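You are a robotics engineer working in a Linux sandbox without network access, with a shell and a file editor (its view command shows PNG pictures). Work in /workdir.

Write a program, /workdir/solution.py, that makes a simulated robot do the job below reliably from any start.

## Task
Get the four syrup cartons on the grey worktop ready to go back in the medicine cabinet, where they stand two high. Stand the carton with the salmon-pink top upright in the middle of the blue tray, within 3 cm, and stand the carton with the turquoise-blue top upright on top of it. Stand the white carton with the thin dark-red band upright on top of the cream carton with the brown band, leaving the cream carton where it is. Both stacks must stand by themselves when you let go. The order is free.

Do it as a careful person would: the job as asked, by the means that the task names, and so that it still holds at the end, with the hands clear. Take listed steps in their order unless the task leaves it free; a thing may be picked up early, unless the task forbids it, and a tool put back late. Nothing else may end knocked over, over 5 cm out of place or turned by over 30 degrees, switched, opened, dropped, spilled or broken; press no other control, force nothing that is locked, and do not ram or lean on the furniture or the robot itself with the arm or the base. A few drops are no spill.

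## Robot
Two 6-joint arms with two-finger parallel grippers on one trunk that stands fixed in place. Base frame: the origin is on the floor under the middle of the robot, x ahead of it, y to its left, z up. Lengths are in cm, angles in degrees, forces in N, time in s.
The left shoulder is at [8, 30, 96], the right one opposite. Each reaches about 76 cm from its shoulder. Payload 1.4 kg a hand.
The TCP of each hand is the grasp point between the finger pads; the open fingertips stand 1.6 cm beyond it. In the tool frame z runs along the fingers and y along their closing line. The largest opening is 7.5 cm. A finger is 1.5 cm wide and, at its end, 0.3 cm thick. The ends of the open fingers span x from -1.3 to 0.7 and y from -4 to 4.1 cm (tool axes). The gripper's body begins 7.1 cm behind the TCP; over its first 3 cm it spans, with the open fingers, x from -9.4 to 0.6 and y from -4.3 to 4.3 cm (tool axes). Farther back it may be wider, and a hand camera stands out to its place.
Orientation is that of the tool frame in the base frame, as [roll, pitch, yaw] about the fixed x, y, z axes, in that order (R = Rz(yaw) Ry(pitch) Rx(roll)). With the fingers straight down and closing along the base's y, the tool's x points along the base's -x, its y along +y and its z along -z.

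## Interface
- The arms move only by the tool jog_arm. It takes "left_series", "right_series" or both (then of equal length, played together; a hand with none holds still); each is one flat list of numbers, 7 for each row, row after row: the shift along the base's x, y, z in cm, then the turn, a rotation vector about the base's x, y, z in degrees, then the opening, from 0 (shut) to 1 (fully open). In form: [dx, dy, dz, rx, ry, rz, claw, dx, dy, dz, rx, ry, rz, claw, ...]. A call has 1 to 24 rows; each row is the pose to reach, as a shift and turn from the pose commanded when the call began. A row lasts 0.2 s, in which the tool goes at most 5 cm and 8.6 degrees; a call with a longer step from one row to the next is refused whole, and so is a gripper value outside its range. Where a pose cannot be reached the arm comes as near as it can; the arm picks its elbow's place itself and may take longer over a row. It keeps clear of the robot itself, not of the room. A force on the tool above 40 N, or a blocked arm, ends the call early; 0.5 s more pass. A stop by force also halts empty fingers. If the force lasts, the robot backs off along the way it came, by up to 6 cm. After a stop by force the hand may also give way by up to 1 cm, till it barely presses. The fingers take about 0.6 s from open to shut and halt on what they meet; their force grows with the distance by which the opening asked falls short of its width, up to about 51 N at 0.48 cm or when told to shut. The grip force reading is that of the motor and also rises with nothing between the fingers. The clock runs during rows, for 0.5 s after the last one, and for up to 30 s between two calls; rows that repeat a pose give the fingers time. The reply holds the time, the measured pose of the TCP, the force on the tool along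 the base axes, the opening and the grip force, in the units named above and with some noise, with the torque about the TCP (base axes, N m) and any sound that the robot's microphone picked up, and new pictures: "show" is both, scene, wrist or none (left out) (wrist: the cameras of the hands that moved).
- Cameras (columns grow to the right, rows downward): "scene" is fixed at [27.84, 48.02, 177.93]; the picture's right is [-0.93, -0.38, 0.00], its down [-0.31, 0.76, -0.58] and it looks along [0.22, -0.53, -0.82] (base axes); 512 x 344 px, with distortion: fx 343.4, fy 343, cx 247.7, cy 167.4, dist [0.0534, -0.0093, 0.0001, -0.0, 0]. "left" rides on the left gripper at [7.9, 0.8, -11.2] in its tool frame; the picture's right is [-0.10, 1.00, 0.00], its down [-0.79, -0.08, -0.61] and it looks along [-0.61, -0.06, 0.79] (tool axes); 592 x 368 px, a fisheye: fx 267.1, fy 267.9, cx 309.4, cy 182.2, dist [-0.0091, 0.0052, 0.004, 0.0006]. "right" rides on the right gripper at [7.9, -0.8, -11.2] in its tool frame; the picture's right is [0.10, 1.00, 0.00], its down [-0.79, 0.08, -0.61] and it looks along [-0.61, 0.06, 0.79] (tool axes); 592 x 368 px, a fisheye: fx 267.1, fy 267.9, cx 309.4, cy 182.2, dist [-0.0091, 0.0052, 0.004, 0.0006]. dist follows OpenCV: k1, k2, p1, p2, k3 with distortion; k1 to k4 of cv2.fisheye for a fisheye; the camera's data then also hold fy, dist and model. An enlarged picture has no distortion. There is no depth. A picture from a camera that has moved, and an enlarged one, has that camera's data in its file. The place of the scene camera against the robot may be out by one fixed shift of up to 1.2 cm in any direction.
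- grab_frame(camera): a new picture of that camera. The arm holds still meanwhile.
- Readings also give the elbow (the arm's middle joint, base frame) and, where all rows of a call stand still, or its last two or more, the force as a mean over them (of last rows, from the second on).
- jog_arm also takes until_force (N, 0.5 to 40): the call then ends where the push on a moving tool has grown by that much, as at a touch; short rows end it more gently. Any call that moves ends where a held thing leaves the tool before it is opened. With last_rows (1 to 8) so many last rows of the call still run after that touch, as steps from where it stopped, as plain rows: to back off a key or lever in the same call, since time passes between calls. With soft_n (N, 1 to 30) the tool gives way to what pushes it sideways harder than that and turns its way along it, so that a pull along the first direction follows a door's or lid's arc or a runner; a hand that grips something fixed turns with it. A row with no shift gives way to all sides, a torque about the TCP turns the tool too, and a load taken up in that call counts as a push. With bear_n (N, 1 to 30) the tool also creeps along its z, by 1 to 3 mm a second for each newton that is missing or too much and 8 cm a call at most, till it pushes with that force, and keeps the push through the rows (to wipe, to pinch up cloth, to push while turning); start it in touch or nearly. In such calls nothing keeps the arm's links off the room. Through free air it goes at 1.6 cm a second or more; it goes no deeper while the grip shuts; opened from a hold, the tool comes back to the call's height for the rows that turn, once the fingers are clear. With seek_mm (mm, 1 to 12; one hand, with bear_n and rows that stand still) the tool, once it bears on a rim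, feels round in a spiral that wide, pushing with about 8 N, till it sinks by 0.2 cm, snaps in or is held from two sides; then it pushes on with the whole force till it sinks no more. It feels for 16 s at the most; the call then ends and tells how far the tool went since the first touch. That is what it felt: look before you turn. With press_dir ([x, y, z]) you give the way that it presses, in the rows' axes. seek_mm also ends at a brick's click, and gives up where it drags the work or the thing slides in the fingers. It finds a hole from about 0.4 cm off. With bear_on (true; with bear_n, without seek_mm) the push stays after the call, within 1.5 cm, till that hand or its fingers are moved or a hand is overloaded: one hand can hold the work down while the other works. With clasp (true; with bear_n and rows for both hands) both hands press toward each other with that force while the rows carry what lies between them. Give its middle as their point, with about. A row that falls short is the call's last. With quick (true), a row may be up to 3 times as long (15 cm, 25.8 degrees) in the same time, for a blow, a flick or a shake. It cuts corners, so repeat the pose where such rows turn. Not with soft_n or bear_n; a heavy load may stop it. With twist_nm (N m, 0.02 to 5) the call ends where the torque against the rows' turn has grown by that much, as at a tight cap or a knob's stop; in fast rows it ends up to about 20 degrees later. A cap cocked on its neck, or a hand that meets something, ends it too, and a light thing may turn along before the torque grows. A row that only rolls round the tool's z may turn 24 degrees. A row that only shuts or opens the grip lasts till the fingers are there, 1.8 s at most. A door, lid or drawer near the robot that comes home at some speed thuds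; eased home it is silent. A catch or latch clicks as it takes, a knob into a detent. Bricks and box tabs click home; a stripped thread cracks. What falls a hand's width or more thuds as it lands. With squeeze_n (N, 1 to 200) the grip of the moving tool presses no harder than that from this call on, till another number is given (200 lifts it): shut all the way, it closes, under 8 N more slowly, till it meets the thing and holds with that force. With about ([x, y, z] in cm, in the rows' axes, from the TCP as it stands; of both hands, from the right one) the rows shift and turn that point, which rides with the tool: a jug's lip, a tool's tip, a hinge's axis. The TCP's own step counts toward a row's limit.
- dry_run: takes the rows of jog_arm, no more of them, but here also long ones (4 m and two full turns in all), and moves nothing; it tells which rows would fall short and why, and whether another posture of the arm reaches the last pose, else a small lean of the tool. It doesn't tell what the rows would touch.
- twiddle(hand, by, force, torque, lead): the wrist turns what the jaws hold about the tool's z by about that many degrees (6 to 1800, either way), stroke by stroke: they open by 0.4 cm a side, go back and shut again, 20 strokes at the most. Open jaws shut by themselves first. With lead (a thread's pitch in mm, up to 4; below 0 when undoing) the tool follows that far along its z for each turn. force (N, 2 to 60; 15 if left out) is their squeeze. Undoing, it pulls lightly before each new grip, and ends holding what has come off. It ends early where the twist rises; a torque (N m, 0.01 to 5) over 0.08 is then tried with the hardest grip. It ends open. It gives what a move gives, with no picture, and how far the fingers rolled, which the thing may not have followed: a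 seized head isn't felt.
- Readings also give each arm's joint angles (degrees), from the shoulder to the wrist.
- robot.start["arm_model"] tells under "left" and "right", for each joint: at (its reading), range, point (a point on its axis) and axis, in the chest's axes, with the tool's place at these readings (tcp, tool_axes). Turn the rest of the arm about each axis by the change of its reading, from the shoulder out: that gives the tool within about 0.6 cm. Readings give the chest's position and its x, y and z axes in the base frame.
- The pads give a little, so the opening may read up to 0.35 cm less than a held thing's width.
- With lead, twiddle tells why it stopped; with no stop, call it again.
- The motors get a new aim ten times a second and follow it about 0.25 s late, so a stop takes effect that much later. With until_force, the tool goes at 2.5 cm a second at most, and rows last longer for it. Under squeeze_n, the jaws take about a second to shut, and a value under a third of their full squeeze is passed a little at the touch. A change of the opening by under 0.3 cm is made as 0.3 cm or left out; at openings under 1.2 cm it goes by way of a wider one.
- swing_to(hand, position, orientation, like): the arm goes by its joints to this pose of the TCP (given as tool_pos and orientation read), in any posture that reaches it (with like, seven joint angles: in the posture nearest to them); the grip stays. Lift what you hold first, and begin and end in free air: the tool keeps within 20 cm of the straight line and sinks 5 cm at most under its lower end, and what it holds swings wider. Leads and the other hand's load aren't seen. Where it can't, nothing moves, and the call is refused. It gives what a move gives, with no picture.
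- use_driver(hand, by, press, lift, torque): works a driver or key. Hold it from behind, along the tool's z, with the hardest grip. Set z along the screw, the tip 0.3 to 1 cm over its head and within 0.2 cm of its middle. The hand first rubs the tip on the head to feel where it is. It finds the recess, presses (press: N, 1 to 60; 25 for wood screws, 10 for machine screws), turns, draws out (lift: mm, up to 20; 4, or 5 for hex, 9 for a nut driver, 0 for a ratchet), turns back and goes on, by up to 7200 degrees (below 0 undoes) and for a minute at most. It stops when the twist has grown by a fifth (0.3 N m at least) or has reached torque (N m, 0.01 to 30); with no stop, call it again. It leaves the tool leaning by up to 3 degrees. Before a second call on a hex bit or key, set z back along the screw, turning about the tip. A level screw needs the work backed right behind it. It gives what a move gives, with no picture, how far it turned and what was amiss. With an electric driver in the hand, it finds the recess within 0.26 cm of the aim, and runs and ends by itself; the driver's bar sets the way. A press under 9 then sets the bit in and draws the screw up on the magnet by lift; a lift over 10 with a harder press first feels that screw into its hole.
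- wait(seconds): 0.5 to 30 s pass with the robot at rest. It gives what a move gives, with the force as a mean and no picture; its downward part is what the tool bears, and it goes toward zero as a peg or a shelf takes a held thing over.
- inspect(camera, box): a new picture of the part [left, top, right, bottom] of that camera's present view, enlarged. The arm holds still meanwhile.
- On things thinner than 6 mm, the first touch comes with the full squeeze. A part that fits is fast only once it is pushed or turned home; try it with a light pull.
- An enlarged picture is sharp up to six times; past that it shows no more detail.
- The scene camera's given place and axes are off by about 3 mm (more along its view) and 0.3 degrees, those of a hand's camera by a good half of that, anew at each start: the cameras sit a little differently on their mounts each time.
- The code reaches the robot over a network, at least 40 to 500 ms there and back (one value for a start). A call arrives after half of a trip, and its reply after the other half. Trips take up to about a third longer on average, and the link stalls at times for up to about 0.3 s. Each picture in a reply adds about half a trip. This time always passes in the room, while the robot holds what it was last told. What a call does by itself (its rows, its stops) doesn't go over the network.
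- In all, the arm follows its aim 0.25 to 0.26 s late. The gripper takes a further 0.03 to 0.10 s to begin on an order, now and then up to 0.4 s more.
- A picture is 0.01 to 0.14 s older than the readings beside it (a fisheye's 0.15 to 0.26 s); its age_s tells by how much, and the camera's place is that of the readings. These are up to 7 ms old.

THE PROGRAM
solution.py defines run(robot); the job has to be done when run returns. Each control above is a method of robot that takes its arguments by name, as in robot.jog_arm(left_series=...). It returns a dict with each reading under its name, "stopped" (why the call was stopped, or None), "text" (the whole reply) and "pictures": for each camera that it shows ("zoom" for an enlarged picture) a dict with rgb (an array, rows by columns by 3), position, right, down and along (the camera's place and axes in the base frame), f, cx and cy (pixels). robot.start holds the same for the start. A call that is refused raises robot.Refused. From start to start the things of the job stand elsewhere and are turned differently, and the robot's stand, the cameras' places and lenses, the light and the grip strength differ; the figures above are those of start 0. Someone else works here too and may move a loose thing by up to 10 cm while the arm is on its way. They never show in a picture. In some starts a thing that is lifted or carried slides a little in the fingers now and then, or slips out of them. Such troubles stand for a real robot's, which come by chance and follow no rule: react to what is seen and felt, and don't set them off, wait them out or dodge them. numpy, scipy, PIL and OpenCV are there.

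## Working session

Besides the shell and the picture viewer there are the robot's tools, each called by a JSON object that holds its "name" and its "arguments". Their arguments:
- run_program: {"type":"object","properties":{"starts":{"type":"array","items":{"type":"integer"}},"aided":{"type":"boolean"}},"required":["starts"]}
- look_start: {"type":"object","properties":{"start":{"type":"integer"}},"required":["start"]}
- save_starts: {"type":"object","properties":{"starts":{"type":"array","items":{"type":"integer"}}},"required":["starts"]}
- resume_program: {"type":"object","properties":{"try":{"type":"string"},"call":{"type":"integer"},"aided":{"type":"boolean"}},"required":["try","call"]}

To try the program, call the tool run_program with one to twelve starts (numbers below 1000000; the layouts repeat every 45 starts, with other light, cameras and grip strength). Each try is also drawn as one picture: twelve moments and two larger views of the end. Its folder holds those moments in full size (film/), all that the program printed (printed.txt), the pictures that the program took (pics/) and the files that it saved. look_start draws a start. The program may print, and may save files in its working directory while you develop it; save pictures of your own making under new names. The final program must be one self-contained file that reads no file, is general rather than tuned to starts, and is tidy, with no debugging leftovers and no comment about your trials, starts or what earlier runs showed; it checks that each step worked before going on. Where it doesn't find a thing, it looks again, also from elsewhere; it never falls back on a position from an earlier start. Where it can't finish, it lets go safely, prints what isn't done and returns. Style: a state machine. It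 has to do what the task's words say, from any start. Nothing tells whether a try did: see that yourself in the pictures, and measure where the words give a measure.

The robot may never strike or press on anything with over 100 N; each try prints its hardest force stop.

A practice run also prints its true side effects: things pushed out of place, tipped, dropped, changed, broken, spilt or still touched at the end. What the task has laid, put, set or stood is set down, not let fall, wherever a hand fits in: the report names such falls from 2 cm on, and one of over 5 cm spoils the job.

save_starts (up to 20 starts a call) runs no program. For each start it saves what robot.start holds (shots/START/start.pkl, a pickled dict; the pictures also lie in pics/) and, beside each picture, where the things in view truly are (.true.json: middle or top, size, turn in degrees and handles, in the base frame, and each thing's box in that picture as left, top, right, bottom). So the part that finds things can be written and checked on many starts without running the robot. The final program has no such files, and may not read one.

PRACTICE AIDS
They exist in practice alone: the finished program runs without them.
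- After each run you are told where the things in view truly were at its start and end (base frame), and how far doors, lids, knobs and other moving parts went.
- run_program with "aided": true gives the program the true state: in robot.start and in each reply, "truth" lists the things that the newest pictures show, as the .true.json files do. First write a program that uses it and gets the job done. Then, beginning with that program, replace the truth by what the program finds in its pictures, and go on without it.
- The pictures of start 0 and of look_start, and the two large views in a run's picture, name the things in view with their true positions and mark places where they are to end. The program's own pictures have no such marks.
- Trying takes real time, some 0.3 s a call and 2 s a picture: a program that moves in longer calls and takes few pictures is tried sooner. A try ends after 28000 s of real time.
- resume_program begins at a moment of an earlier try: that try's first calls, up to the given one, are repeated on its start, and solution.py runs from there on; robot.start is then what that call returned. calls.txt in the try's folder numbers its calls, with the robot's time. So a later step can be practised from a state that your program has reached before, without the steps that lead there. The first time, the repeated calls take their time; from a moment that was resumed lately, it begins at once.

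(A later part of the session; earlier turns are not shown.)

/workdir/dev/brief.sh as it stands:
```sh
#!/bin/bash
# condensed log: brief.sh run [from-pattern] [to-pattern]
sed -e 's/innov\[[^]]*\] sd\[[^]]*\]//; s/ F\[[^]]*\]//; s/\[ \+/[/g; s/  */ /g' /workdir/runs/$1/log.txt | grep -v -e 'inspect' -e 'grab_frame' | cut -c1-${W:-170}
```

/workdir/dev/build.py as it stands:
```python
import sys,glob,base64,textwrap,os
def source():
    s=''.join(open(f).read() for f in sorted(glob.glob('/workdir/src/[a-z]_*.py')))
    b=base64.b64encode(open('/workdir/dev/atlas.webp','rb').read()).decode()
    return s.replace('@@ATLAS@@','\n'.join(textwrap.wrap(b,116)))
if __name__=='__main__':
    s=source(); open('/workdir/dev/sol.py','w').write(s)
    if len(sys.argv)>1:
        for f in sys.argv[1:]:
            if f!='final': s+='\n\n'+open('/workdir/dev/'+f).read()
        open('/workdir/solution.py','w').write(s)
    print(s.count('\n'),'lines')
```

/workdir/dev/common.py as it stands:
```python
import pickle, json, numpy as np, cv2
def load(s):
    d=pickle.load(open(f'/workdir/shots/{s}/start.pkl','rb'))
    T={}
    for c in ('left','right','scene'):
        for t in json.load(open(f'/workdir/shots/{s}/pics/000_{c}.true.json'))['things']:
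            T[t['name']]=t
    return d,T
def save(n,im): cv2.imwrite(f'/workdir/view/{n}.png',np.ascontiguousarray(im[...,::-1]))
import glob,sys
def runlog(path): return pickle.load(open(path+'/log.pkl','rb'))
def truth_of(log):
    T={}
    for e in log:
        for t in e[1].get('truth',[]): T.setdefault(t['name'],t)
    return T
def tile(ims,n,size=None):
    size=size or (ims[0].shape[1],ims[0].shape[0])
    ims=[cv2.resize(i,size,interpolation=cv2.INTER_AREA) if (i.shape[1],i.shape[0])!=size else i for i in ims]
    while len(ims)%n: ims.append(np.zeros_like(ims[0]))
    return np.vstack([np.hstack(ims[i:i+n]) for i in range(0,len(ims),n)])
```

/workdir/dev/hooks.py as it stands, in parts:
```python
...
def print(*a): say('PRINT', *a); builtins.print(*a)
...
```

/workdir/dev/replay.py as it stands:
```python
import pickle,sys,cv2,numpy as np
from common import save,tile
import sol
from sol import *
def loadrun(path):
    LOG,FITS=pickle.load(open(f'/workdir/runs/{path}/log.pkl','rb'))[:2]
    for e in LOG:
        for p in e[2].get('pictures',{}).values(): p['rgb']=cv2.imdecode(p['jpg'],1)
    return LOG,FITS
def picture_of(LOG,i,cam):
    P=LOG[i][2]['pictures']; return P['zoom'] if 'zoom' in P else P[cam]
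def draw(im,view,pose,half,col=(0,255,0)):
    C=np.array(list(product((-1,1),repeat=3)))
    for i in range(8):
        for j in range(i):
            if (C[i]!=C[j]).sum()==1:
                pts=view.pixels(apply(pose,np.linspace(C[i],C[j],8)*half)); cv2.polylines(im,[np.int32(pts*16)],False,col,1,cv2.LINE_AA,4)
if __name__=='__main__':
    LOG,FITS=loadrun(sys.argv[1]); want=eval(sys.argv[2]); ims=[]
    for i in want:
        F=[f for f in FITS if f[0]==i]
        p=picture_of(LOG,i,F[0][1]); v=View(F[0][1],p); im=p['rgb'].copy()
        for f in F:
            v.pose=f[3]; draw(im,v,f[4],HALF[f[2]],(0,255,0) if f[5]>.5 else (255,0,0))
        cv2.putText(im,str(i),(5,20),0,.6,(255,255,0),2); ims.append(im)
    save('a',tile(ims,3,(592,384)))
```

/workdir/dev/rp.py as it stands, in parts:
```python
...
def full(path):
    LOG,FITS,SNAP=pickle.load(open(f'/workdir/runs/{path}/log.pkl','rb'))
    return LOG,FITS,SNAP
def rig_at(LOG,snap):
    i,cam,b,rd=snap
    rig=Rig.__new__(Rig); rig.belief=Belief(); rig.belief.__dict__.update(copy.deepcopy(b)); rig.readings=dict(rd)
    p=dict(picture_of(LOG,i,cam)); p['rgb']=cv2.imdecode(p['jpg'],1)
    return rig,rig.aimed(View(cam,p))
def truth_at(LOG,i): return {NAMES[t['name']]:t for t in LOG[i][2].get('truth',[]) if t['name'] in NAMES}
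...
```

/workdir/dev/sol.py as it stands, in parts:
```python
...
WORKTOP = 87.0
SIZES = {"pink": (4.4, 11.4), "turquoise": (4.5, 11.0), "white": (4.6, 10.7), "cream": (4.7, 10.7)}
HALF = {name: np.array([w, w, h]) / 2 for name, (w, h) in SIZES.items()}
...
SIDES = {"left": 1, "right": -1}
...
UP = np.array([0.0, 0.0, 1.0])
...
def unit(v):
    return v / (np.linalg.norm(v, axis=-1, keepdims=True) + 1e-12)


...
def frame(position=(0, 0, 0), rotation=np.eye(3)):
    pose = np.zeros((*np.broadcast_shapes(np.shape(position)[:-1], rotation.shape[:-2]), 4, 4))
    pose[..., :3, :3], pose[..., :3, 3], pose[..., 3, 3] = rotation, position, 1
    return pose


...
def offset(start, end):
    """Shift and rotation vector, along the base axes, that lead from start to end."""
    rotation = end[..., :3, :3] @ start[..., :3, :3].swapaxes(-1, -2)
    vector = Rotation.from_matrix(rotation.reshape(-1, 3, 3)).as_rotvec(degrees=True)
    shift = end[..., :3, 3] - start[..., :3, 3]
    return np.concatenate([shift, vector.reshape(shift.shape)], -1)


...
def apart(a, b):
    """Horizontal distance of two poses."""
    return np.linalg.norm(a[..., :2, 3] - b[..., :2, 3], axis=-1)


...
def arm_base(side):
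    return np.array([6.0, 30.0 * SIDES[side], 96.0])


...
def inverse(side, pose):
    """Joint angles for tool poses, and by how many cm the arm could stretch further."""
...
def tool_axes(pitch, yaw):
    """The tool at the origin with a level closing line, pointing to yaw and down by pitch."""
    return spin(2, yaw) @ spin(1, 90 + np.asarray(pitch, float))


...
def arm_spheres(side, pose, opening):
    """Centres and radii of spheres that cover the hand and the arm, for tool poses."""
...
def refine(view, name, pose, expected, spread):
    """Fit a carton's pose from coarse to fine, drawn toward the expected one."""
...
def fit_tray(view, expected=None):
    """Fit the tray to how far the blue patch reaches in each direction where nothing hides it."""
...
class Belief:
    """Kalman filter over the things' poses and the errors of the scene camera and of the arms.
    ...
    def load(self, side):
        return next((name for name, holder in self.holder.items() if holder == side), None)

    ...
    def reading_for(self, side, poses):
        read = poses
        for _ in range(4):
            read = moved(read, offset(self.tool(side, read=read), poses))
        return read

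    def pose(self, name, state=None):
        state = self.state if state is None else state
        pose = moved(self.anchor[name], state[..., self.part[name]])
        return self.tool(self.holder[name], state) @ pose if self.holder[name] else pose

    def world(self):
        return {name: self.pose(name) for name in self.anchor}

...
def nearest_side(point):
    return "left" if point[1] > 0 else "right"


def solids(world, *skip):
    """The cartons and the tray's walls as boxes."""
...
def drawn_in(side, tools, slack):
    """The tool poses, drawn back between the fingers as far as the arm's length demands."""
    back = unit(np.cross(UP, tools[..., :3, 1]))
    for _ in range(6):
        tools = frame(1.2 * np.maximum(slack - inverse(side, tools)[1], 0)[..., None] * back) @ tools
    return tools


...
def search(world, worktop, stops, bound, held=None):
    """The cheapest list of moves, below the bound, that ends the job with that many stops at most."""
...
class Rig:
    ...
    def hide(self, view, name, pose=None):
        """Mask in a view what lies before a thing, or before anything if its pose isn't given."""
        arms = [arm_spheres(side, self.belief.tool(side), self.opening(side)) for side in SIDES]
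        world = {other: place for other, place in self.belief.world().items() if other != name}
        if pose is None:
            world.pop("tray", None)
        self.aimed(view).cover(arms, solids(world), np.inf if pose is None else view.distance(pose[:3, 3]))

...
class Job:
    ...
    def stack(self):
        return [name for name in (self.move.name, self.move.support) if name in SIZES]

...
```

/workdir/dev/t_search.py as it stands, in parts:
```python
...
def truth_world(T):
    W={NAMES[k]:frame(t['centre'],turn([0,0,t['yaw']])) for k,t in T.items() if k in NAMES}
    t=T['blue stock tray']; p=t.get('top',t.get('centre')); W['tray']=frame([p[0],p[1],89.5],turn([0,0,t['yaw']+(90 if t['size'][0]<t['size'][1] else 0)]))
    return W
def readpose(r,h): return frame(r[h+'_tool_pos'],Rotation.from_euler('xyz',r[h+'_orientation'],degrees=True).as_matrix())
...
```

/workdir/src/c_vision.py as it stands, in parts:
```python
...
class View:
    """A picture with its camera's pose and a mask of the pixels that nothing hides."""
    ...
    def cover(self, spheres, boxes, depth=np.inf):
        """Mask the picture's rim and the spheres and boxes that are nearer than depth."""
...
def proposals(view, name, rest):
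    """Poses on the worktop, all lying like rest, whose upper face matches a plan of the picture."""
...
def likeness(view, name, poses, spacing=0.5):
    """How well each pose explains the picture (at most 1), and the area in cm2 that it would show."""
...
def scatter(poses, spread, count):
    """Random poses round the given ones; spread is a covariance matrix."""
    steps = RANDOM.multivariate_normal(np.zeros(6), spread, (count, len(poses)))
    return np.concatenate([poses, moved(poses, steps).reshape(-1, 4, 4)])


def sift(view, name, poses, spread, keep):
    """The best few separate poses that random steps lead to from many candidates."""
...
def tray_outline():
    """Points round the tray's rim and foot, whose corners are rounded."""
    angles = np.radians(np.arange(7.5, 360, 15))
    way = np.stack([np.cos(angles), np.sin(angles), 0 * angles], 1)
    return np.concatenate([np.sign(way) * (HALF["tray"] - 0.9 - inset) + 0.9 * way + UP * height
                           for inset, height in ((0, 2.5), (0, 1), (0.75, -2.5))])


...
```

{"name": "resume_program", "arguments": {"try": "015_start44", "call": 96, "aided": true}}

```text
start 44: the program ran to its end; ended at 188 s after 12 calls; force stops 0; side effects: vitc is still touched; picture: runs/016_start44/film.png
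truly, at the start (base frame, cm): vitamin C syrup carton middle [47.8, -16.0, 92.7], turned -159.0 degrees; blue stock tray top [75.4, -7.5, 87.3], turned -90.0 degrees; multivitamin carton middle [45.0, -22.9, 92.5], turned 177.0 degrees; allergy syrup carton middle [56.3, 12.7, 92.3], turned -93.0 degrees; cough syrup carton middle [45.9, -1.2, 92.3], turned 38.0 degrees; top supply chest drawer middle [64.2, -10.0, 74.4], slid to 0.0 (shut 0.0, open 44.5)
truly, at the end (base frame, cm): vitamin C syrup carton middle [71.9, -7.9, 93.2], turned -174.0 degrees; blue stock tray top [75.4, -7.5, 87.3], turned -90.0 degrees; multivitamin carton middle [56.4, 11.2, 92.5], turned 180.0 degrees; allergy syrup carton middle [46.1, -1.4, 103.0], turned -142.0 degrees; cough syrup carton middle [45.9, -1.2, 92.3], turned 38.0 degrees; blue stock tray middle [75.4, -7.5, 89.5], turned -90.0 degrees; top supply chest drawer middle [64.2, -10.0, 74.4], slid to 0.0 (shut 0.0, open 44.5); second supply chest drawer middle [64.2, -10.0, 60.9], slid to 0.0 (shut 0.0, open 44.5)
truly, parts that move: top supply chest drawer slides from 0 (shut) to 445 (open) mm: 0 at the start, 0 to 0 on the way, 0 at the end; second supply chest drawer slides from 0 (shut) to 445 (open) mm: 0 at the start, 0 to 0 on the way, 0 at the end
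wait 175.6 [71.78, -8.32, 99.33] [67.5, 0.0, 17.2, 33.3] [-3.7, -1.7, 0.6] (90.6, 72.5, 1)
wait 176.9 [71.78, -8.33, 99.34] [67.6, 0.0, 17.1, 33.3] [-3.7, -0.9, -0.2] (90.6, 72.5, 1)
wait 178.2 [71.78, -8.33, 99.34] [67.6, 0.0, 17.1, 33.3] [-4.2, -1.7, 0.2] (90.6, 72.5, 1)
row 179.7 [71.38, -8.46, 95.42] [69.8, 0.0, 18.3, 34.5] [5.9, 2.1, -3.6] (88.9, 72.2, 1)
wait 181.0 [71.84, -8.35, 96.58] [69.6, 0.0, 17.7, 33.1] [5.5, 2.1, -3.2] (87.4, 71.9, 2)
wait 182.3 [71.85, -8.35, 96.58] [69.6, 0.0, 17.8, 33.0] [6.0, 2.5, -2.7] (87.4, 71.9, 2)
wait 183.6 [71.85, -8.35, 96.58] [69.6, 0.0, 17.8, 33.0] [6.4, 2.2, -2.3] (87.4, 71.9, 2)
wait 184.9 [71.84, -8.36, 96.58] [69.6, 0.0, 17.8, 33.0] [5.9, 2.3, -1.9] (87.4, 71.9, 2)
still 185.9 [71.84, -8.36, 96.58] [69.5, 0.0, 17.8, 33.0] [6.8, 2.4, -2.8] (87.4, 71.9, 2)
still 186.9 [71.84, -8.36, 96.58] [69.5, 0.0, 17.9, 33.0] [5.3, 2.8, -2.6] (87.4, 71.9, 2)
still 187.9 [71.84, -8.36, 96.58] [69.5, 0.0, 17.9, 33.0] [5.4, 2.4, -2.5] (87.4, 71.9, 2)
```

```bash
cd /workdir/dev; cat > digest.py <<'E'
import pickle,sys,glob,re,numpy as np
np.set_printoptions(precision=1,suppress=True,floatmode='fixed')
N={'vitamin C syrup carton':'pink','multivitamin carton':'turquoise','allergy syrup carton':'white','cough syrup carton':'cream','blue stock tray':'tray'}
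for path in sorted(sum((glob.glob(f'/workdir/runs/{a}*') for a in sys.argv[1:]),[])):
    LOG=pickle.load(open(path+'/log.pkl','rb'))[0]; txt=open(path+'/log.txt').read().split('\n')
    state={}; cur=('start','')
    for l in txt:
        if l.startswith('=='): cur=tuple((l.split()+[''])[1:3])
        m=re.match(r'\s+#(\d+)',l)
        if m: state[int(m[1])]=cur
    last={}; ev=[]; busy={}
    for i,(n,k,r) in enumerate(LOG):
        st=state.get(i,('start',''))
        if st[0] in('grasp','carry','set_down','release'): busy[st[1]]=i
        for t in r.get('truth',[]):
            if t['name'] not in N: continue
            nm=N[t['name']]; p=np.array(t.get('centre',t.get('top')))
            if nm=='tray': p[2]=0
            if nm in last and busy.get(nm,-1)<last[nm][1] and np.linalg.norm(p-last[nm][0])>0.25: ev.append(f"{nm[:4]}{p-last[nm][0]}#{last[nm][1]}-{i}{st[0][:4]}")
            if t.get('tilt',0)>20 and (nm not in last or last[nm][2]<=20): ev.append(f'{nm} TILT{t["tilt"]}#{i}')
            last[nm]=(p,i,t.get('tilt',0))
    B={a:np.array(eval(b)) for a,b in re.findall(r"'(\w+)': array\((\[[^]]*\])",txt[-2])}
    d=lambda W,a,b: np.linalg.norm((W[a]-W[b])[:2]) if a in W and b in W else -1
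    T={a:b[0] for a,b in last.items()}
    e=(B['pink']-B['tray']-T['pink']+T['tray'])[:2] if all(a in W for a in('pink','tray') for W in (B,T)) else ''
    sl=[float(re.search(r' sl(-?[\d.]+)',l)[1]) for l in txt if ' sl' in l and l.startswith('  #') and state[int(re.match(r'\s+#(\d+)',l)[1])][0]=='set_down']
    print(path.split('/')[-1].replace('_start',':'),f"n{len(LOG)} pk{d(T,'pink','tray'):.1f}({d(B,'pink','tray'):.1f}){e} tu{d(T,'turquoise','pink'):.1f} wh{d(T,'white','cream'):.1f} sl{min(sl+[99]):.1f}",' '.join(ev),'|'.join(l[8:40] for l in txt if l.startswith('TROUBLE')))
E
python digest.py 008 009 011 015
```

```text
008:29 n110 pk1.3(1.0)[-0.1 -0.3] tu0.6 wh0.8 sl2.0  
009:3 n136 pk0.6(0.7)[ 0.1 -0.0] tu0.4 wh0.1 sl1.7  
009:5 n114 pk1.1(1.1)[-0.1  0.1] tu0.2 wh0.1 sl0.0  
009:6 n128 pk1.0(1.0)[-0.0 -0.3] tu0.3 wh0.7 sl0.3  not where it was: tray
009:7 n112 pk1.4(1.6)[0.1 0.2] tu0.1 wh0.4 sl-0.0  
011:0 n114 pk1.7(1.6)[ 0.2 -0.3] tu0.4 wh0.2 sl0.6  
011:1 n118 pk1.8(1.9)[-0.1  0.3] tu0.6 wh0.4 sl1.0  
011:11 n151 pk2.0(2.0)[-0.0 -0.2] tu0.2 wh0.2 sl0.4  
011:12 n286 pk1.2(1.4)[-0.1  0.2] tu0.4 wh0.1 sl-0.0 tray[-0.3  0.0  0.0]#172-173carr the left arm stopped: stopped in|the left arm stopped: stopped in|the carton didn't touch down whe
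011:13 n111 pk0.6(0.7)[ 0.1 -0.2] tu0.2 wh0.3 sl0.1  
011:2 n149 pk2.1(1.8)[ 0.3 -0.3] tu0.2 wh0.2 sl0.5  
011:4 n120 pk1.9(2.1)[-0.1 -0.3] tu0.4 wh0.3 sl0.7  
011:8 n116 pk0.3(0.5)[0.1 0.3] tu0.4 wh0.2 sl1.6  
015:10 n114 pk0.5(0.5)[0.0 0.1] tu0.2 wh0.2 sl2.1  
015:14 n113 pk0.9(0.8)[ 0.0 -0.3] tu0.4 wh0.4 sl1.1  
015:15 n130 pk3.1(2.7)[0.4 0.3] tu0.4 wh0.2 sl0.2  the left arm stopped: stopped in
015:18 n152 pk2.0(1.9)[ 0.1 -0.3] tu0.2 wh0.5 sl0.9  not found: turquoise|not found: turquoise|not found: turquoise
015:28 n157 pk1.9(1.9)[ 0.1 -0.3] tu0.6 wh0.3 sl1.0  
015:30 n114 pk2.1(2.0)[0.2 0.3] tu0.5 wh0.1 sl0.3  
015:33 n165 pk1.9(1.9)[-0.0  0.2] tu0.7 wh0.1 sl0.7  the carton didn't touch down whe
015:35 n117 pk0.6(0.7)[-0.1 -0.3] tu0.3 wh0.4 sl0.9  
015:41 n149 pk1.8(1.7)[ 0.0 -0.2] tu0.6 wh0.1 sl0.7  
015:43 n189 pk2.3(2.3)[ 0.1 -0.1] tu0.2 wh0.3 sl0.1  
015:44 n166 pk2.1(2.0)[ 0.1 -0.2] tu0.3 wh0.3 sl0.0  the carton didn't touch down whe
015:9 n111 pk1.9(1.8)[0.0 0.2] tu0.4 wh0.2 sl0.9  
```

```bash
cd /workdir; W=150 dev/brief.sh 015_start43 | grep -e PLAN -e '== set' -e 'reach' -e 'tray scene' | cut -c1-150; cd dev; python - <<'E'
from rp import *
import glob,re
out=[]
for path in sorted(glob.glob('../runs/01[15]_*')):
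    LOG=pickle.load(open(path+'/log.pkl','rb'))[0]; txt=open(path+'/log.txt').read().split('\n')
    B={a:np.array(eval(b)) for a,b in re.findall(r"'(\w+)': array\((\[[^]]*\])",txt[-2])}
    T={}
    for i in range(len(LOG)):
        for n,t in truth_at(LOG,i).items(): T[n]=np.array(t.get('centre',t.get('top')))
    e=(B['pink']-B['tray']-T['pink']+T['tray'])[:2]; c=np.array(LOG[0][2]['pictures']['scene']['position']); w=unit((T['tray']-c)[:2]); el=np.degrees(np.arctan2(c[2]-89,np.linalg.norm((T['tray']-c)[:2])))
    out.append((e@w,e@[-w[1],w[0]],el))
out=np.array(out); print(out.T, out.mean(0), out.std(0))
E
```

```text
 tray scene True q1.00 [77.93 -3.43] T err[-0.17 -0.73]
 PLAN pi r c16 p20 s0.6 b1.5 l4 tray[75.45 -4.16] | wh r c0 p32 s0.0 b3.5 l0 cream[48.72 -6.72] | tu r c11 p11 s1.2 b1.5 l4 pink[75.42 -4.08] 1.5s
 tray scene True q0.88 [77.65 -2.98] T err[-0.34 -0.41]
 PLAN pi r c9 p19 s0.7 b1.5 l4 tray[75.26 -4.15] | wh r c0 p32 s0.0 b3.5 l0 cream[48.60 -6.76] | tu r c11 p11 s1.2 b1.5 l4 pink[75.23 -4.08] 1.0s
 tray scene True q0.88 [77.69 -2.94] T err[-0.34 -0.33]
== set_down pink
 #44 t75.7 r 4r d[0.00 0.00 0.00] -> [73.85 -4.65 100.86] err[0.00 -0.11 0.07] 0.1deg sl0.12 o7.44 g0.0 right hand out of reach, approached as far as 
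 PLAN wh r c0 p32 s0.0 b3.5 l0 cream[48.93 -6.61] | pi r c8 p11 s0.6 b1.5 l0 tray[75.89 -3.65] | tu r c11 p11 s1.2 b1.5 l4 pink[75.52 -3.79] 1.3s
 tray scene True q0.89 [78.73 -2.76] T err[-0.19 -0.21]
 PLAN wh r c0 p32 s0.2 b2.9 l0 cream[48.95 -6.62] | pi r c9 p11 s0.6 b1.5 l0 tray[76.05 -3.62] | tu r c14 p11 s0.0 b1.5 l8 pink[75.31 -3.90] 0.2s
 tray scene True q0.75 [78.33 -2.60] T err[-0.18 -0.15]
== set_down white
 PLAN pi r c9 p11 s0.6 b1.5 l0 tray[76.07 -3.55] | tu r c14 p11 s0.0 b1.5 l8 pink[75.33 -3.83] 0.2s
 tray scene True q0.71 [78.28 -2.57] T err[-0.20 -0.11]
 PLAN pi r c6 p10 s0.4 b1.7 l0 tray[76.04 -3.53] | tu r c14 p11 s0.0 b1.5 l8 pink[75.30 -3.81] 0.1s
 tray scene True q0.78 [78.28 -2.58] T err[-0.19 -0.10]
== set_down pink
 PLAN tu r c14 p11 s0.6 b1.5 l8 pink[75.44 -3.81] 0.0s
 tray scene True q0.72 [78.28 -2.55] T err[-0.19 -0.08]
 PLAN tu r c13 p13 s0.1 b-0.3 l0 None[54.00 11.00] | tu r c14 p11 s0.6 b1.5 l8 pink[75.45 -3.87] 0.1s
 tray scene True q0.83 [78.61 -2.66] T err[-0.15 -0.07]
== set_down turquoise
 PLAN tu r c14 p11 s0.6 b1.5 l8 pink[75.43 -3.90] 0.0s
 tray scene True q0.89 [78.64 -2.67] T err[-0.13 -0.07]
 PLAN tu r c10 p11 s0.6 b1.7 l8 pink[75.51 -4.06] 0.0s
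 tray scene True q0.82 [78.25 -2.56] T err[-0.14 -0.07]
== set_down turquoise
 tray scene True q0.89 [78.42 -2.44] T err[-0.32 -0.16]
[[ 0.31  0.32  0.25  0.10  0.16  0.40  0.16  0.33 -0.07  0.29  0.44  0.30  0.36  0.34  0.21  0.34  0.15  0.20  0.25  0.11]
 [-0.09  0.07 -0.04  0.23 -0.08 -0.02 -0.29 -0.03 -0.01  0.04  0.07 -0.09 -0.05  0.05  0.06 -0.07 -0.13  0.01 -0.05  0.12]
 [48.53 40.73 44.65 49.91 38.66 48.78 41.22 49.73 57.56 42.91 47.95 48.75 51.78 52.19 58.85 44.63 44.36 49.45 44.89 38.27]] [ 0.25 -0.02 47.19] [0.12 0.10 5.43]
```

```bash
cd /workdir; W=150 dev/brief.sh 015_start18 | grep -e 'identify.*turq' | cut -c1-150; cd dev; cat > t_traycal.py <<'E'
from rp import *
import glob,re,sol
data=[]
for path in sorted(glob.glob('../runs/01[15]_*')):
    LOG,FITS,SNAP=full(path[8:]); T={}
    for i in range(len(LOG)):
        for n,t in truth_at(LOG,i).items(): T[n]=np.array(t.get('centre',t.get('top')))
    sn=[s for s in SNAP if s[1]=='scene'][-3]
    rig,view=rig_at(LOG,sn); rig.hide(view,'tray')
    f=refine(view,'pink',rig.belief.pose('pink'),rig.belief.pose('pink'),np.diag([1,1,.01,.1,.1,3])**2) if 0 else None
    data.append((view,rig.belief.world(),T))
def outline(inset,top,foot=-2.5,grow=0):
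    angles = np.radians(np.arange(7.5, 360, 15)); way = np.stack([np.cos(angles), np.sin(angles), 0 * angles], 1)
    return np.concatenate([np.sign(way) * (HALF["tray"]+grow - 0.9 - i) + 0.9 * way + UP * h for i, h in ((0, top), (0, 1), (inset, foot))])
for P in [(.75,2.5),(.4,2.5),(0,2.5),(.75,2.2),(.4,2.2),(.75,2.0),(.4,2.5,-2.5,-.2),(.2,2.5,-2.5,-.2),(0,2.5,-2.5,-.3)]:
    sol.tray_outline=lambda: outline(*P); out=[]
    for view,W,T in data:
        f=fit_tray(view,W['tray'])
        if f is None: continue
        e=(W['pink'][:3,3]-f.pose[:3,3]-T['pink']+T['tray'])[:2]; w=unit((T['tray']-view.eye)[:2]); out.append((e@w,e@[-w[1],w[0]],f.quality))
    out=np.array(out); print(P,len(out),out.mean(0),out.std(0))
E
python t_traycal.py
```

```text
 identify scene turquoise at[69.08 7.23 92.50] tilt0 False q0.07/3 q0.07/3 q0.05/2 q0.04/1 
 identify scene turquoise at[28.09 -0.49 92.50] tilt0 False q0.19/6 q0.02/0 q0.09/3 q0.06/2 
 identify scene turquoise at[66.42 3.66 92.50] tilt0 False q0.02/1 q0.03/1 q0.02/1 q0.02/1 
 identify left turquoise at[50.08 8.25 92.50] tilt0 False q0.05/2 q0.02/1 q0.07/3 q0.09/4 
 identify left turquoise at[49.75 15.75 92.50] tilt0 False q0.03/1 q0.03/1 q0.03/1 q0.05/2 
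 identify right turquoise at[49.99 -12.19 92.50] tilt0 False q0.09/2 q0.02/1 q0.09/3 q0.10/3 
 identify right turquoise at[50.06 -24.30 92.50] tilt0 False q0.10/4 q0.09/4 q0.01/1 q0.09/4 
 identify scene turquoise at[69.14 7.30 92.50] tilt0 False q0.07/3 q0.07/3 q0.05/2 q0.04/2 
 identify scene turquoise at[66.50 1.30 92.50] tilt0 False q0.05/1 q0.01/0 q0.01/0 q0.01/0 
 identify scene turquoise at[29.67 -0.89 92.50] tilt0 False q0.10/3 q0.01/0 q0.15/5 q0.01/0 
 identify left turquoise at[50.12 8.63 92.50] tilt0 False q0.08/3 q0.05/2 q0.02/1 q0.06/3 
 identify left turquoise at[50.07 15.74 92.50] tilt0 False q0.02/1 q0.03/1 q0.03/1 q0.03/1 
 identify right turquoise at[49.76 -12.29 92.50] tilt0 False q0.09/2 q0.02/1 q0.07/2 q0.09/2 
 identify right turquoise at[50.22 -23.47 92.50] tilt0 False q0.09/4 q0.10/4 q0.09/4 q0.01/1 
 identify scene turquoise at[67.37 6.85 92.50] tilt0 False q0.05/2 q0.05/2 q0.07/3 q0.05/2 
 identify scene turquoise at[28.04 -0.57 92.50] tilt0 False q0.19/6 q0.01/0 q0.10/3 q0.01/0 
 identify scene turquoise at[66.55 1.19 92.50] tilt0 False q0.04/1 q0.01/0 q0.01/0 q0.01/0 
 identify left turquoise at[50.17 8.83 92.50] tilt0 False q0.03/1 q0.07/3 q0.04/1 q0.05/2 
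 identify left turquoise at[49.75 15.89 92.50] tilt0 False q0.02/1 q0.04/1 q0.05/2 q0.04/2 
 identify right turquoise at[49.84 -12.38 92.50] tilt0 False q0.09/2 q0.02/1 q0.09/2 q0.10/3 
 identify right turquoise at[50.08 -27.17 92.50] tilt0 False q0.11/4 q0.10/4 q0.01/0 q0.11/4 
 identify scene turquoise at[68.99 7.45 92.50] tilt0 False q0.07/3 q0.07/3 q0.05/2 q0.03/1 
 identify scene turquoise at[29.92 -0.59 92.50] tilt0 False q0.09/3 q0.03/1 q0.15/5 q0.01/0 
 identify scene turquoise at[66.55 -0.21 92.50] tilt0 False q0.05/1 q0.02/0 q0.01/0 q0.01/0 
 identify left turquoise at[50.18 8.77 92.50] tilt0 False q0.04/1 q0.07/4 q0.04/1 q0.05/2 
 identify left turquoise at[50.49 16.50 92.50] tilt0 False q0.05/2 q0.09/4 q0.05/2 q0.02/1 
 identify right turquoise at[74.53 -29.33 92.50] tilt0 True q0.82/28 q0.75/24 q0.22/11 q0.69/24 T err[0.13 0.36 0.00]
(0.75, 2.5) 20 [ 0.23 -0.04  0.94] [0.12 0.13 0.04]
(0.4, 2.5) 20 [-0.16 -0.05  0.98] [0.05 0.10 0.02]
(0, 2.5) 20 [-0.65 -0.04  0.97] [0.08 0.08 0.02]
(0.75, 2.2) 20 [ 0.21 -0.04  0.77] [0.19 0.17 0.10]
(0.4, 2.2) 20 [-0.25 -0.05  0.95] [0.10 0.13 0.03]
(0.75, 2.0) 20 [ 0.20 -0.05  0.68] [0.24 0.18 0.07]
(0.4, 2.5, -2.5, -0.2) 20 [ 0.01 -0.05  0.77] [0.17 0.20 0.08]
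(0.2, 2.5, -2.5, -0.2) 20 [-0.24 -0.04  0.83] [0.12 0.16 0.08]
(0, 2.5, -2.5, -0.3) 20 [-0.40 -0.03  0.76] [0.13 0.20 0.07]
```

```bash
cd /workdir/dev; python - <<'E'
from rp import *
LOG,FITS,SNAP=full('015_start18')
ims=[cv2.imdecode(picture_of(LOG,i,c)['jpg'],1) for i,c in [(i,list(e[2]['pictures'])[0]) for i,e in enumerate(LOG) if e[0]=='grab_frame'][:3]]
ims[0]=cv2.resize(ims[0],(1024,688),interpolation=cv2.INTER_CUBIC)
save('a',np.hstack([ims[0],cv2.resize(np.vstack(ims[1:]),(553,688))]))
E
```

```text
(no output)
```

View /workdir/view/a.png

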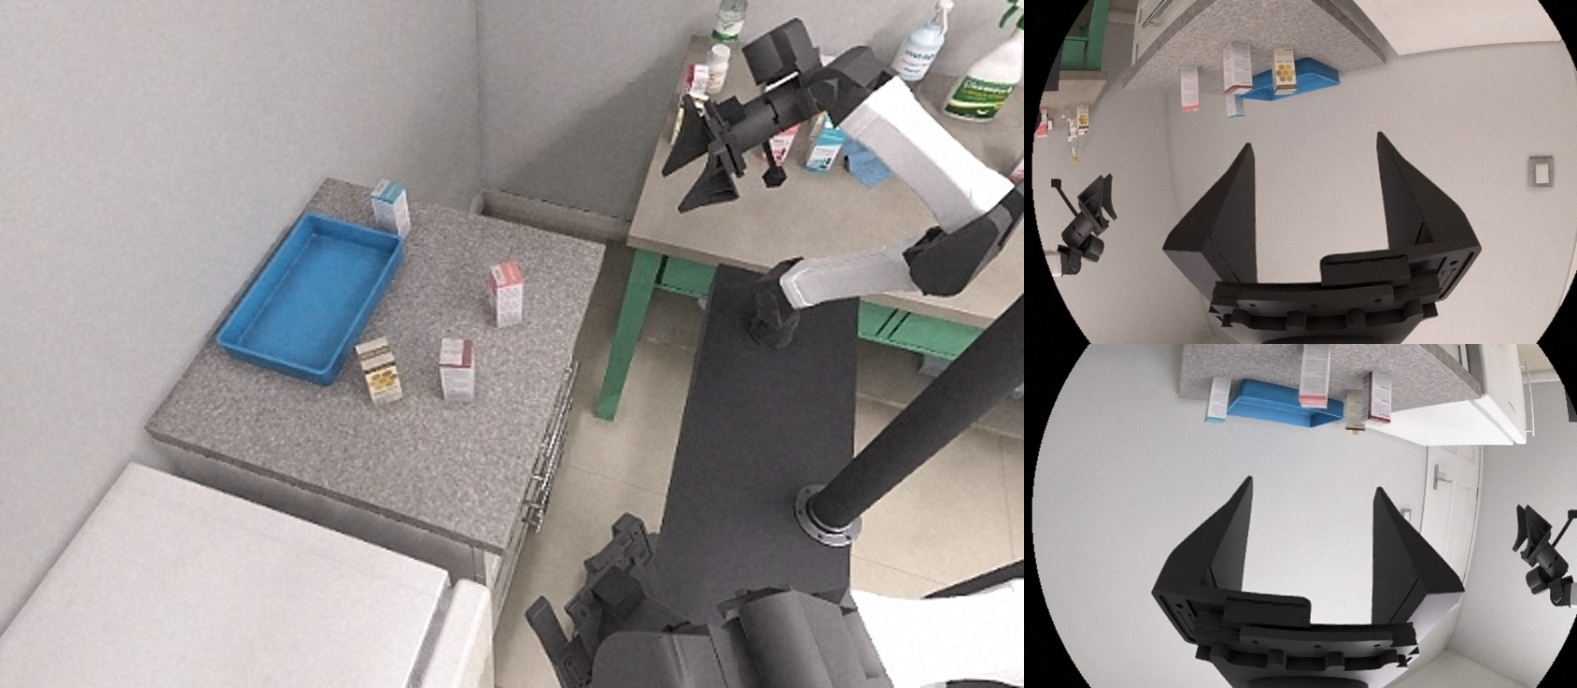

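```bash
cd /workdir/dev; sed -i 's/(0.75, -2.5))\])/(0.55, -2.5))])/' ../src/c_vision.py; python build.py >/dev/null; cat > t_find.py <<'E'
from rp import *
from t_search import truth_world, readpose
from common import load
import glob,time
def first_views():
    for path in sorted(glob.glob('../runs/01[015]_*')):
        LOG=pickle.load(open(path+'/log.pkl','rb'))[0]; s=int(path.split('start')[1])
        i=[i for i,e in enumerate(LOG) if e[0]=='grab_frame'][0]; rd=[e[2] for e in LOG[:i] if 'left_tool_pos' in e[2]][-1]
        p=dict(LOG[i][2]['pictures']['scene']); p['rgb']=cv2.imdecode(p['jpg'],1); v=View('scene',p)
        v.cover([arm_spheres(h,readpose(rd,h),7.5) for h in SIDES],[])
        yield path[8:],v,truth_world(load(s)[1])
if __name__=='__main__':
  for tag,v,W in first_views():
    out=[]
    for n in SIZES:
        P=proposals(v,n,frame(UP*(WORKTOP+HALF[n][2]))); L=likeness(v,n,P)[0]
        e=offset(W[n],P); near=(apart(P,W[n])<2)&(np.abs(e[:,5])<15)
        S=scatter(W[n][None],np.diag([.8,.8,0,0,0,3])**2,600); top=likeness(v,n,S)[0].max()
        B=sift(v,n,P,np.diag([.25,.25,0,0,0,5])**2,3); rank=[i for i,b in enumerate(B) if apart(b,W[n])<2.2]; sc=likeness(v,n,B)[0]
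        if rank!=[0] or sc[0]-sc[1]<.1: out.append(f"{n} true{top:.2f} nprop{near.sum()} best{L[near].max() if near.any() else 0:.2f} rankL{(L>(L[near].max() if near.any() else 9)).sum()} rank{rank} {sc}")
    if out: print(tag,*out,sep=' | ')
E
time python t_find.py
```

```text
Traceback (most recent call last):
  File "/workdir/dev/t_find.py", line 20, in <module>
    if rank!=[0] or sc[0]-sc[1]<.1: out.append(f"{n} true{top:.2f} nprop{near.sum()} best{L[near].max() if near.any() else 0:.2f} rankL{(L>(L[near].max() if near.any() else 9)).sum()} rank{rank} {sc}")
                          ~~^^^
IndexError: index 1 is out of bounds for axis 0 with size 1

real	0m2.588s
user	0m2.714s
sys	0m0.120s
```

```bash
cd /workdir/dev; sed -i 's/sc=likeness(v,n,B)\[0\]$/sc=np.r_[likeness(v,n,B)[0],0]/' t_find.py; time python t_find.py
```

```text
010_start14 | turquoise true0.45 nprop3 best0.44 rankL1 rank[1] [0.49 0.46 0.00] | cream true0.37 nprop4 best0.37 rankL0 rank[0] [0.37 0.36 0.00]
010_start17 | white true0.29 nprop3 best0.27 rankL25 rank[] [0.47 0.44 0.00] | cream true0.30 nprop5 best0.30 rankL0 rank[0] [0.30 0.28 0.00]
010_start18 | turquoise true0.29 nprop3 best0.25 rankL46 rank[] [0.38 0.34 0.34 0.00]
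010_start21 | white true0.54 nprop2 best0.53 rankL0 rank[0] [0.54 0.45 0.00] | cream true0.28 nprop3 best0.21 rankL0 rank[0] [0.28 0.22 0.19 0.00]
010_start32 | white true0.46 nprop3 best0.44 rankL0 rank[0] [0.46 0.45 0.00]
010_start33 | turquoise true0.40 nprop6 best0.39 rankL0 rank[0] [0.40 0.37 0.37 0.00] | white true0.53 nprop2 best0.48 rankL0 rank[0] [0.53 0.44 0.00] | cream true0.24 nprop3 best0.14 rankL39 rank[0] [0.22 0.20 0.19 0.00]
010_start40 | turquoise true0.52 nprop4 best0.48 rankL0 rank[0] [0.52 0.46 0.41 0.00] | cream true0.27 nprop2 best0.26 rankL3 rank[1] [0.31 0.27 0.00]
010_start42 | white true0.51 nprop2 best0.46 rankL0 rank[1] [0.54 0.51 0.00]
010_start7 | white true0.44 nprop2 best0.42 rankL0 rank[0] [0.44 0.40 0.37 0.00]
011_start1 | turquoise true0.54 nprop3 best0.53 rankL0 rank[0] [0.54 0.45 0.45 0.00] | white true0.42 nprop2 best0.35 rankL1 rank[0] [0.43 0.37 0.36 0.00] | cream true0.34 nprop7 best0.34 rankL0 rank[0] [0.36 0.27 0.00]
011_start11 | turquoise true0.49 nprop3 best0.46 rankL0 rank[0] [0.49 0.48 0.45 0.00] | cream true0.52 nprop2 best0.50 rankL1 rank[0] [0.52 0.47 0.00]
011_start12 | cream true0.38 nprop2 best0.42 rankL1 rank[0] [0.43 0.39 0.34 0.00]
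011_start13 | pink true0.56 nprop3 best0.50 rankL0 rank[0] [0.55 0.46 0.00] | turquoise true0.53 nprop3 best0.50 rankL0 rank[0] [0.53 0.46 0.45 0.00]
011_start2 | cream true0.43 nprop2 best0.42 rankL0 rank[0] [0.43 0.34 0.00]
011_start4 | turquoise true0.55 nprop2 best0.52 rankL0 rank[0] [0.55 0.47 0.00] | white true0.45 nprop2 best0.42 rankL0 rank[1] [0.47 0.44 0.00]
011_start8 | white true0.39 nprop3 best0.37 rankL0 rank[0] [0.39 0.36 0.00] | cream true0.26 nprop4 best0.26 rankL0 rank[0] [0.26 0.22 0.00]
015_start10 | white true0.48 nprop2 best0.45 rankL0 rank[1] [0.48 0.48 0.32 0.00]
015_start14 | turquoise true0.45 nprop3 best0.45 rankL1 rank[1] [0.48 0.46 0.00] | cream true0.37 nprop4 best0.37 rankL0 rank[0] [0.37 0.36 0.00]
015_start18 | turquoise true0.28 nprop3 best0.24 rankL46 rank[] [0.40 0.34 0.33 0.00]
015_start28 | white true0.47 nprop3 best0.46 rankL0 rank[1] [0.49 0.47 0.00]
015_start33 | turquoise true0.40 nprop5 best0.34 rankL3 rank[0] [0.39 0.37 0.36 0.00] | cream true0.25 nprop3 best0.15 rankL25 rank[0] [0.22 0.20 0.19 0.00]
015_start35 | pink true0.35 nprop2 best0.31 rankL6 rank[2] [0.46 0.34 0.35 0.00] | turquoise true0.46 nprop2 best0.42 rankL1 rank[1] [0.45 0.45 0.44 0.00]
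015_start41 | turquoise true0.50 nprop2 best0.50 rankL0 rank[0] [0.51 0.47 0.46 0.00]
015_start9 | turquoise true0.60 nprop3 best0.56 rankL0 rank[0] [0.60 0.53 0.00]
real	1m23.607s
user	1m23.438s
sys	0m2.033s
```

```bash
cd /workdir/dev; cat > t_find2.py <<'E'
from t_find import *
import collections
def separate(poses,scores,keep):
    poses,best=poses[np.argsort(-scores)],[]
    while len(poses) and len(best)<keep:
        best.append(poses[0]); poses=poses[apart(poses[0],poses)>3.5]
    return np.array(best)
R=collections.defaultdict(list); tm=collections.Counter()
for tag,v,W in list(first_views())[int(sys.argv[1])::2]:
    free=v.free.copy(); known={'tray':W['tray']}
    for n in SIZES:
        v.cover([],solids({k:p for k,p in known.items() if k!='tray'})); v.free&=free
        P=proposals(v,n,frame(UP*(WORKTOP+HALF[n][2])))
        P=P[gap(P[:,None,:3,3]*[1,1,0]+UP*90,0,solids(known),0)>1]
        L=likeness(v,n,P)[0]; B=separate(P,L,14)
        rk=lambda B,s: ([i for i,k in enumerate(np.argsort(-np.array(s))) if apart(B[k],W[n])<2.2]+[99])[0]
        R['raw'].append(rk(B,-np.arange(len(B))))
        t0=time.time(); sp=np.diag([.5,.5,.01,.01,.01,6])**2
        F=[refine(v,n,b,b,sp) for b in B]; tm['refine']+=time.time()-t0
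        R['area'].append(rk(B,[f.area for f in F])); R['q'].append(rk(B,[f.quality for f in F])); R['lik'].append(rk(B,likeness(v,n,np.array([f.pose for f in F]))[0]))
        R['both'].append(rk(B,likeness(v,n,np.array([f.pose for f in F]))[0]+[f.quality for f in F]))
        known[n]=W[n]
for k,r in R.items(): print(k,sorted(collections.Counter(r).items()))
print(tm)
E
(python t_find2.py 0 > /tmp/a0 & python t_find2.py 1 > /tmp/a1; wait); cat /tmp/a0 /tmp/a1
```

```text
raw [(0, 58), (1, 2), (2, 1), (3, 1), (5, 1), (99, 1)]
area [(0, 60), (1, 2), (13, 1), (99, 1)]
q [(0, 57), (1, 2), (2, 2), (3, 1), (13, 1), (99, 1)]
lik [(0, 60), (1, 3), (99, 1)]
both [(0, 59), (1, 3), (10, 1), (99, 1)]
Counter({'refine': 34.8619658946991})
raw [(0, 55), (1, 2), (2, 2), (4, 1), (99, 4)]
area [(0, 57), (1, 1), (5, 1), (13, 1), (99, 4)]
q [(0, 54), (1, 3), (4, 2), (11, 1), (99, 4)]
lik [(0, 57), (2, 2), (3, 1), (99, 4)]
both [(0, 57), (1, 1), (2, 1), (11, 1), (99, 4)]
Counter({'refine': 36.8856315612793})
```

```bash
cd /workdir/dev; cat > t_find3.py <<'E'
from t_find import *
def separate(poses,scores,keep):
    poses,best=poses[np.argsort(-scores)],[]
    while len(poses) and len(best)<keep:
        best.append(poses[0]); poses=poses[apart(poses[0],poses)>3.5]
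    return np.array(best)
for tag,v,W in list(first_views())[int(sys.argv[1])::2]:
    free=v.free.copy(); known={'tray':W['tray']}
    for n in SIZES:
        v.cover([],solids({k:p for k,p in known.items() if k!='tray'})); v.free&=free
        P=proposals(v,n,frame(UP*(WORKTOP+HALF[n][2])))
        P=P[gap(P[:,None,:3,3]*[1,1,0]+UP*90,0,solids(known),0)>1]
        L=likeness(v,n,P)[0]; B=separate(P,L,14); d=apart(B,W[n])
        if d[:3].min()>2.2: print(tag,n,'d',d[:8],'L',likeness(v,n,B)[0][:8],'true',likeness(v,n,scatter(W[n][None],np.diag([.8,.8,0,0,0,3])**2,600))[0].max().round(2),likeness(v,n,W[n][None])[1])
        known[n]=W[n]
E
(python t_find3.py 0 > /tmp/a0 & python t_find3.py 1 > /tmp/a1; wait); cat /tmp/a0 /tmp/a1
```

```text
010_start14 cream d [45.34 18.85 24.60 11.81 43.00 20.45 13.82 36.32] L [0.34 0.25 0.23 0.21 0.21 0.21 0.20 0.19] true 0.32 [41.68]
010_start18 turquoise d [37.45 23.06 18.70  1.17 35.08 27.96 39.81 39.62] L [0.33 0.32 0.31 0.31 0.31 0.30 0.30 0.29] true 0.29 [62.09]
010_start33 cream d [ 4.84 55.02  9.25 52.23 32.47  1.08 22.51 41.08] L [0.17 0.17 0.15 0.15 0.15 0.14 0.14 0.13] true 0.23 [60.18]
010_start17 cream d [ 3.19 47.40  2.32 27.89 18.60 19.70 24.10 15.21] L [0.20 0.18 0.18 0.17 0.17 0.16 0.14 0.14] true 0.37 [26.65]
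011_start8 turquoise d [25.15 19.39 13.55  8.54 27.20  5.00 28.53 15.99] L [0.36 0.32 0.31 0.31 0.27 0.26 0.24 0.22] true 0.58 [27.20]
015_start14 cream d [45.73 18.96 24.86 20.62 43.00 11.81 12.58 22.64] L [0.34 0.27 0.24 0.23 0.23 0.22 0.21 0.20] true 0.33 [41.68]
015_start18 turquoise d [37.45 20.49 26.82 35.08  1.17 39.81 39.07 15.85] L [0.33 0.33 0.32 0.30 0.30 0.28 0.28 0.27] true 0.28 [62.09]
015_start35 cream d [46.21 52.78 47.06 19.42 25.51 45.07 29.30 22.39] L [0.34 0.34 0.34 0.29 0.27 0.27 0.26 0.25] true 0.45 [34.35]
```

```bash
cd /workdir/dev; sed -i "/v.cover(\[\],solids/d; s/solids(known),0)>1\]/solids(known),0)>1.2]/" t_find3.py; (python t_find3.py 0 > /tmp/a0 & python t_find3.py 1 > /tmp/a1; wait); cat /tmp/a0 /tmp/a1
```

```text
010_start18 turquoise d [37.45 23.06 18.70  1.17 35.08 27.96 39.81 39.62] L [0.33 0.32 0.31 0.31 0.31 0.30 0.30 0.29] true 0.29 [62.09]
010_start33 cream d [ 4.84 55.02 11.45  9.25 52.23 32.47  1.08 41.08] L [0.17 0.17 0.17 0.16 0.15 0.15 0.14 0.13] true 0.24 [60.18]
015_start33 cream d [53.60  4.84 11.45  9.25  1.08 42.67 35.27 30.08] L [0.17 0.17 0.17 0.15 0.15 0.15 0.15 0.14] true 0.24 [60.18]
010_start17 white d [31.12 18.23 26.75  0.14 26.31 33.74 34.92 60.03] L [0.46 0.42 0.34 0.27 0.26 0.25 0.22 0.18] true 0.29 [50.16]
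015_start18 turquoise d [37.45 20.49 26.82 35.08  1.17 39.81 39.07 15.85] L [0.33 0.33 0.32 0.31 0.30 0.29 0.28 0.28] true 0.28 [62.09]
```

```bash
cd /workdir/dev; cat > t_deficit.py <<'E'
from rp import *
import glob,re
def deficit(b,side):
    way=b.pose('tray')[:3,3]-arm_base(side); yaw=np.degrees(np.arctan2(way[1],way[0]))
    pose=drawn_in(side,frame(arm_base(side)+80*unit(way*[1,1,0])+UP*10)@tool_axes(7,yaw),0.8)
    return inverse(side,pose)[1]-inverse(side,b.reading_for(side,pose))[1]
for path in sorted(glob.glob('../runs/01[15]_*')):
    LOG,FITS,SNAP=full(path[8:]); txt=open(path+'/log.txt').read().split('\n'); marks=[]; n=0; noT=[]
    for j,l in enumerate(txt):
        m=re.match(r'\s+#(\d+)',l)
        if m: n=int(m[1])
        if l.startswith(('== approach pink','== carry pink','== set_down pink','== carry turq','== release turq')): marks.append(n)
        if l.startswith('== approach'):
            name=l.split()[2]; seg=[]
            for x in txt[j+1:]:
                if x.startswith('=='): break
                seg.append(x)
            noT.append(''.join(x.split()[0][0] for x in seg if f' {name} True' in x))
    out=[]
    for n in marks:
        s=[s for s in SNAP if s[0]>n][0]; b=Belief(); b.__dict__.update(s[2]); side=nearest_side(b.pose('tray')[:3,3]); out.append(deficit(b,side))
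    print(path[12:],np.array(out),noT)
E
python t_deficit.py
```

```text
start0 [0.09 0.02 0.02 0.03 0.01] ['lss', 'rss', 'rss']
start1 [-0.11 -0.55 -0.69 -0.73 -0.83] ['lss', 'rss', 'rss']
start11 [0.11 0.11 0.12 0.17 0.28 0.23 0.44] ['lss', 'lss', 'rss', 'lss']
start12 [0.13 0.15 0.12 0.11 0.19 0.19 0.18 0.21 0.25 0.22 0.22 0.20 0.26 0.26 0.24 0.29 0.24 0.19] ['rss', 'lss', 'lss', 'rss', 'lss', 'lss', 'ls', 'lss']
start13 [0.07 0.16 0.23 0.21 0.25] ['lss', 'rss', 'ss']
start2 [0.30 0.35 0.46 0.47 0.53 0.45 0.45] ['l', 'rss', 'rss', 'lss']
start4 [ 0.17 -0.06 -0.12 -0.13 -0.23] ['lss', 'rss', 'ss']
start8 [ 0.06 -0.11 -0.06 -0.03 -0.10] ['rss', 'rss', 'rss']
start10 [ 0.02 -0.05 -0.11 -0.46 -0.55] ['lss', 'lss', 'rss']
start14 [0.20 0.14 0.11 0.17 0.19] ['lss', 'rss', '']
start15 [0.27 0.44 0.42 0.36 0.51] ['lss', 'lss', 'r', '']
start18 [0.02 0.03 0.01 0.06 0.09] ['rss', 'rss', 'rss']
start28 [0.28 0.23 0.20 0.18 0.21 0.16 0.15 0.10] ['lss', 'rss', 'rss', 'rss']
start30 [0.10 0.13 0.14 0.18 0.21] ['lss', 'lss', 'lss']
start33 [ 0.06 -0.05 -0.02  0.25  0.32  0.34  0.30  0.36] ['rss', 'lss', 'ss', 'ss']
start35 [ 0.12 -0.05 -0.06 -0.12 -0.09] ['rss', 'rss', 'rss']
start41 [ 0.09 -0.10 -0.09 -0.06 -0.02 -0.03  0.03 -0.01] ['rss', 'rss', 'lss', 'rss']
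start43 [ 0.19  0.06  0.14 -0.03 -0.11 -0.06 -0.01  0.11  0.02 -0.01] ['ss', 'rss', 'rss', 'ss', 'rss']
start44 [0.33 0.31 0.30 0.37 0.40 0.43 0.40 0.37 0.48] ['lss', 'rss', 'rss', 'rss']
start9 [ 0.02 -0.27 -0.33 -0.38 -0.36] ['rss', 'rss', 'rss']
```

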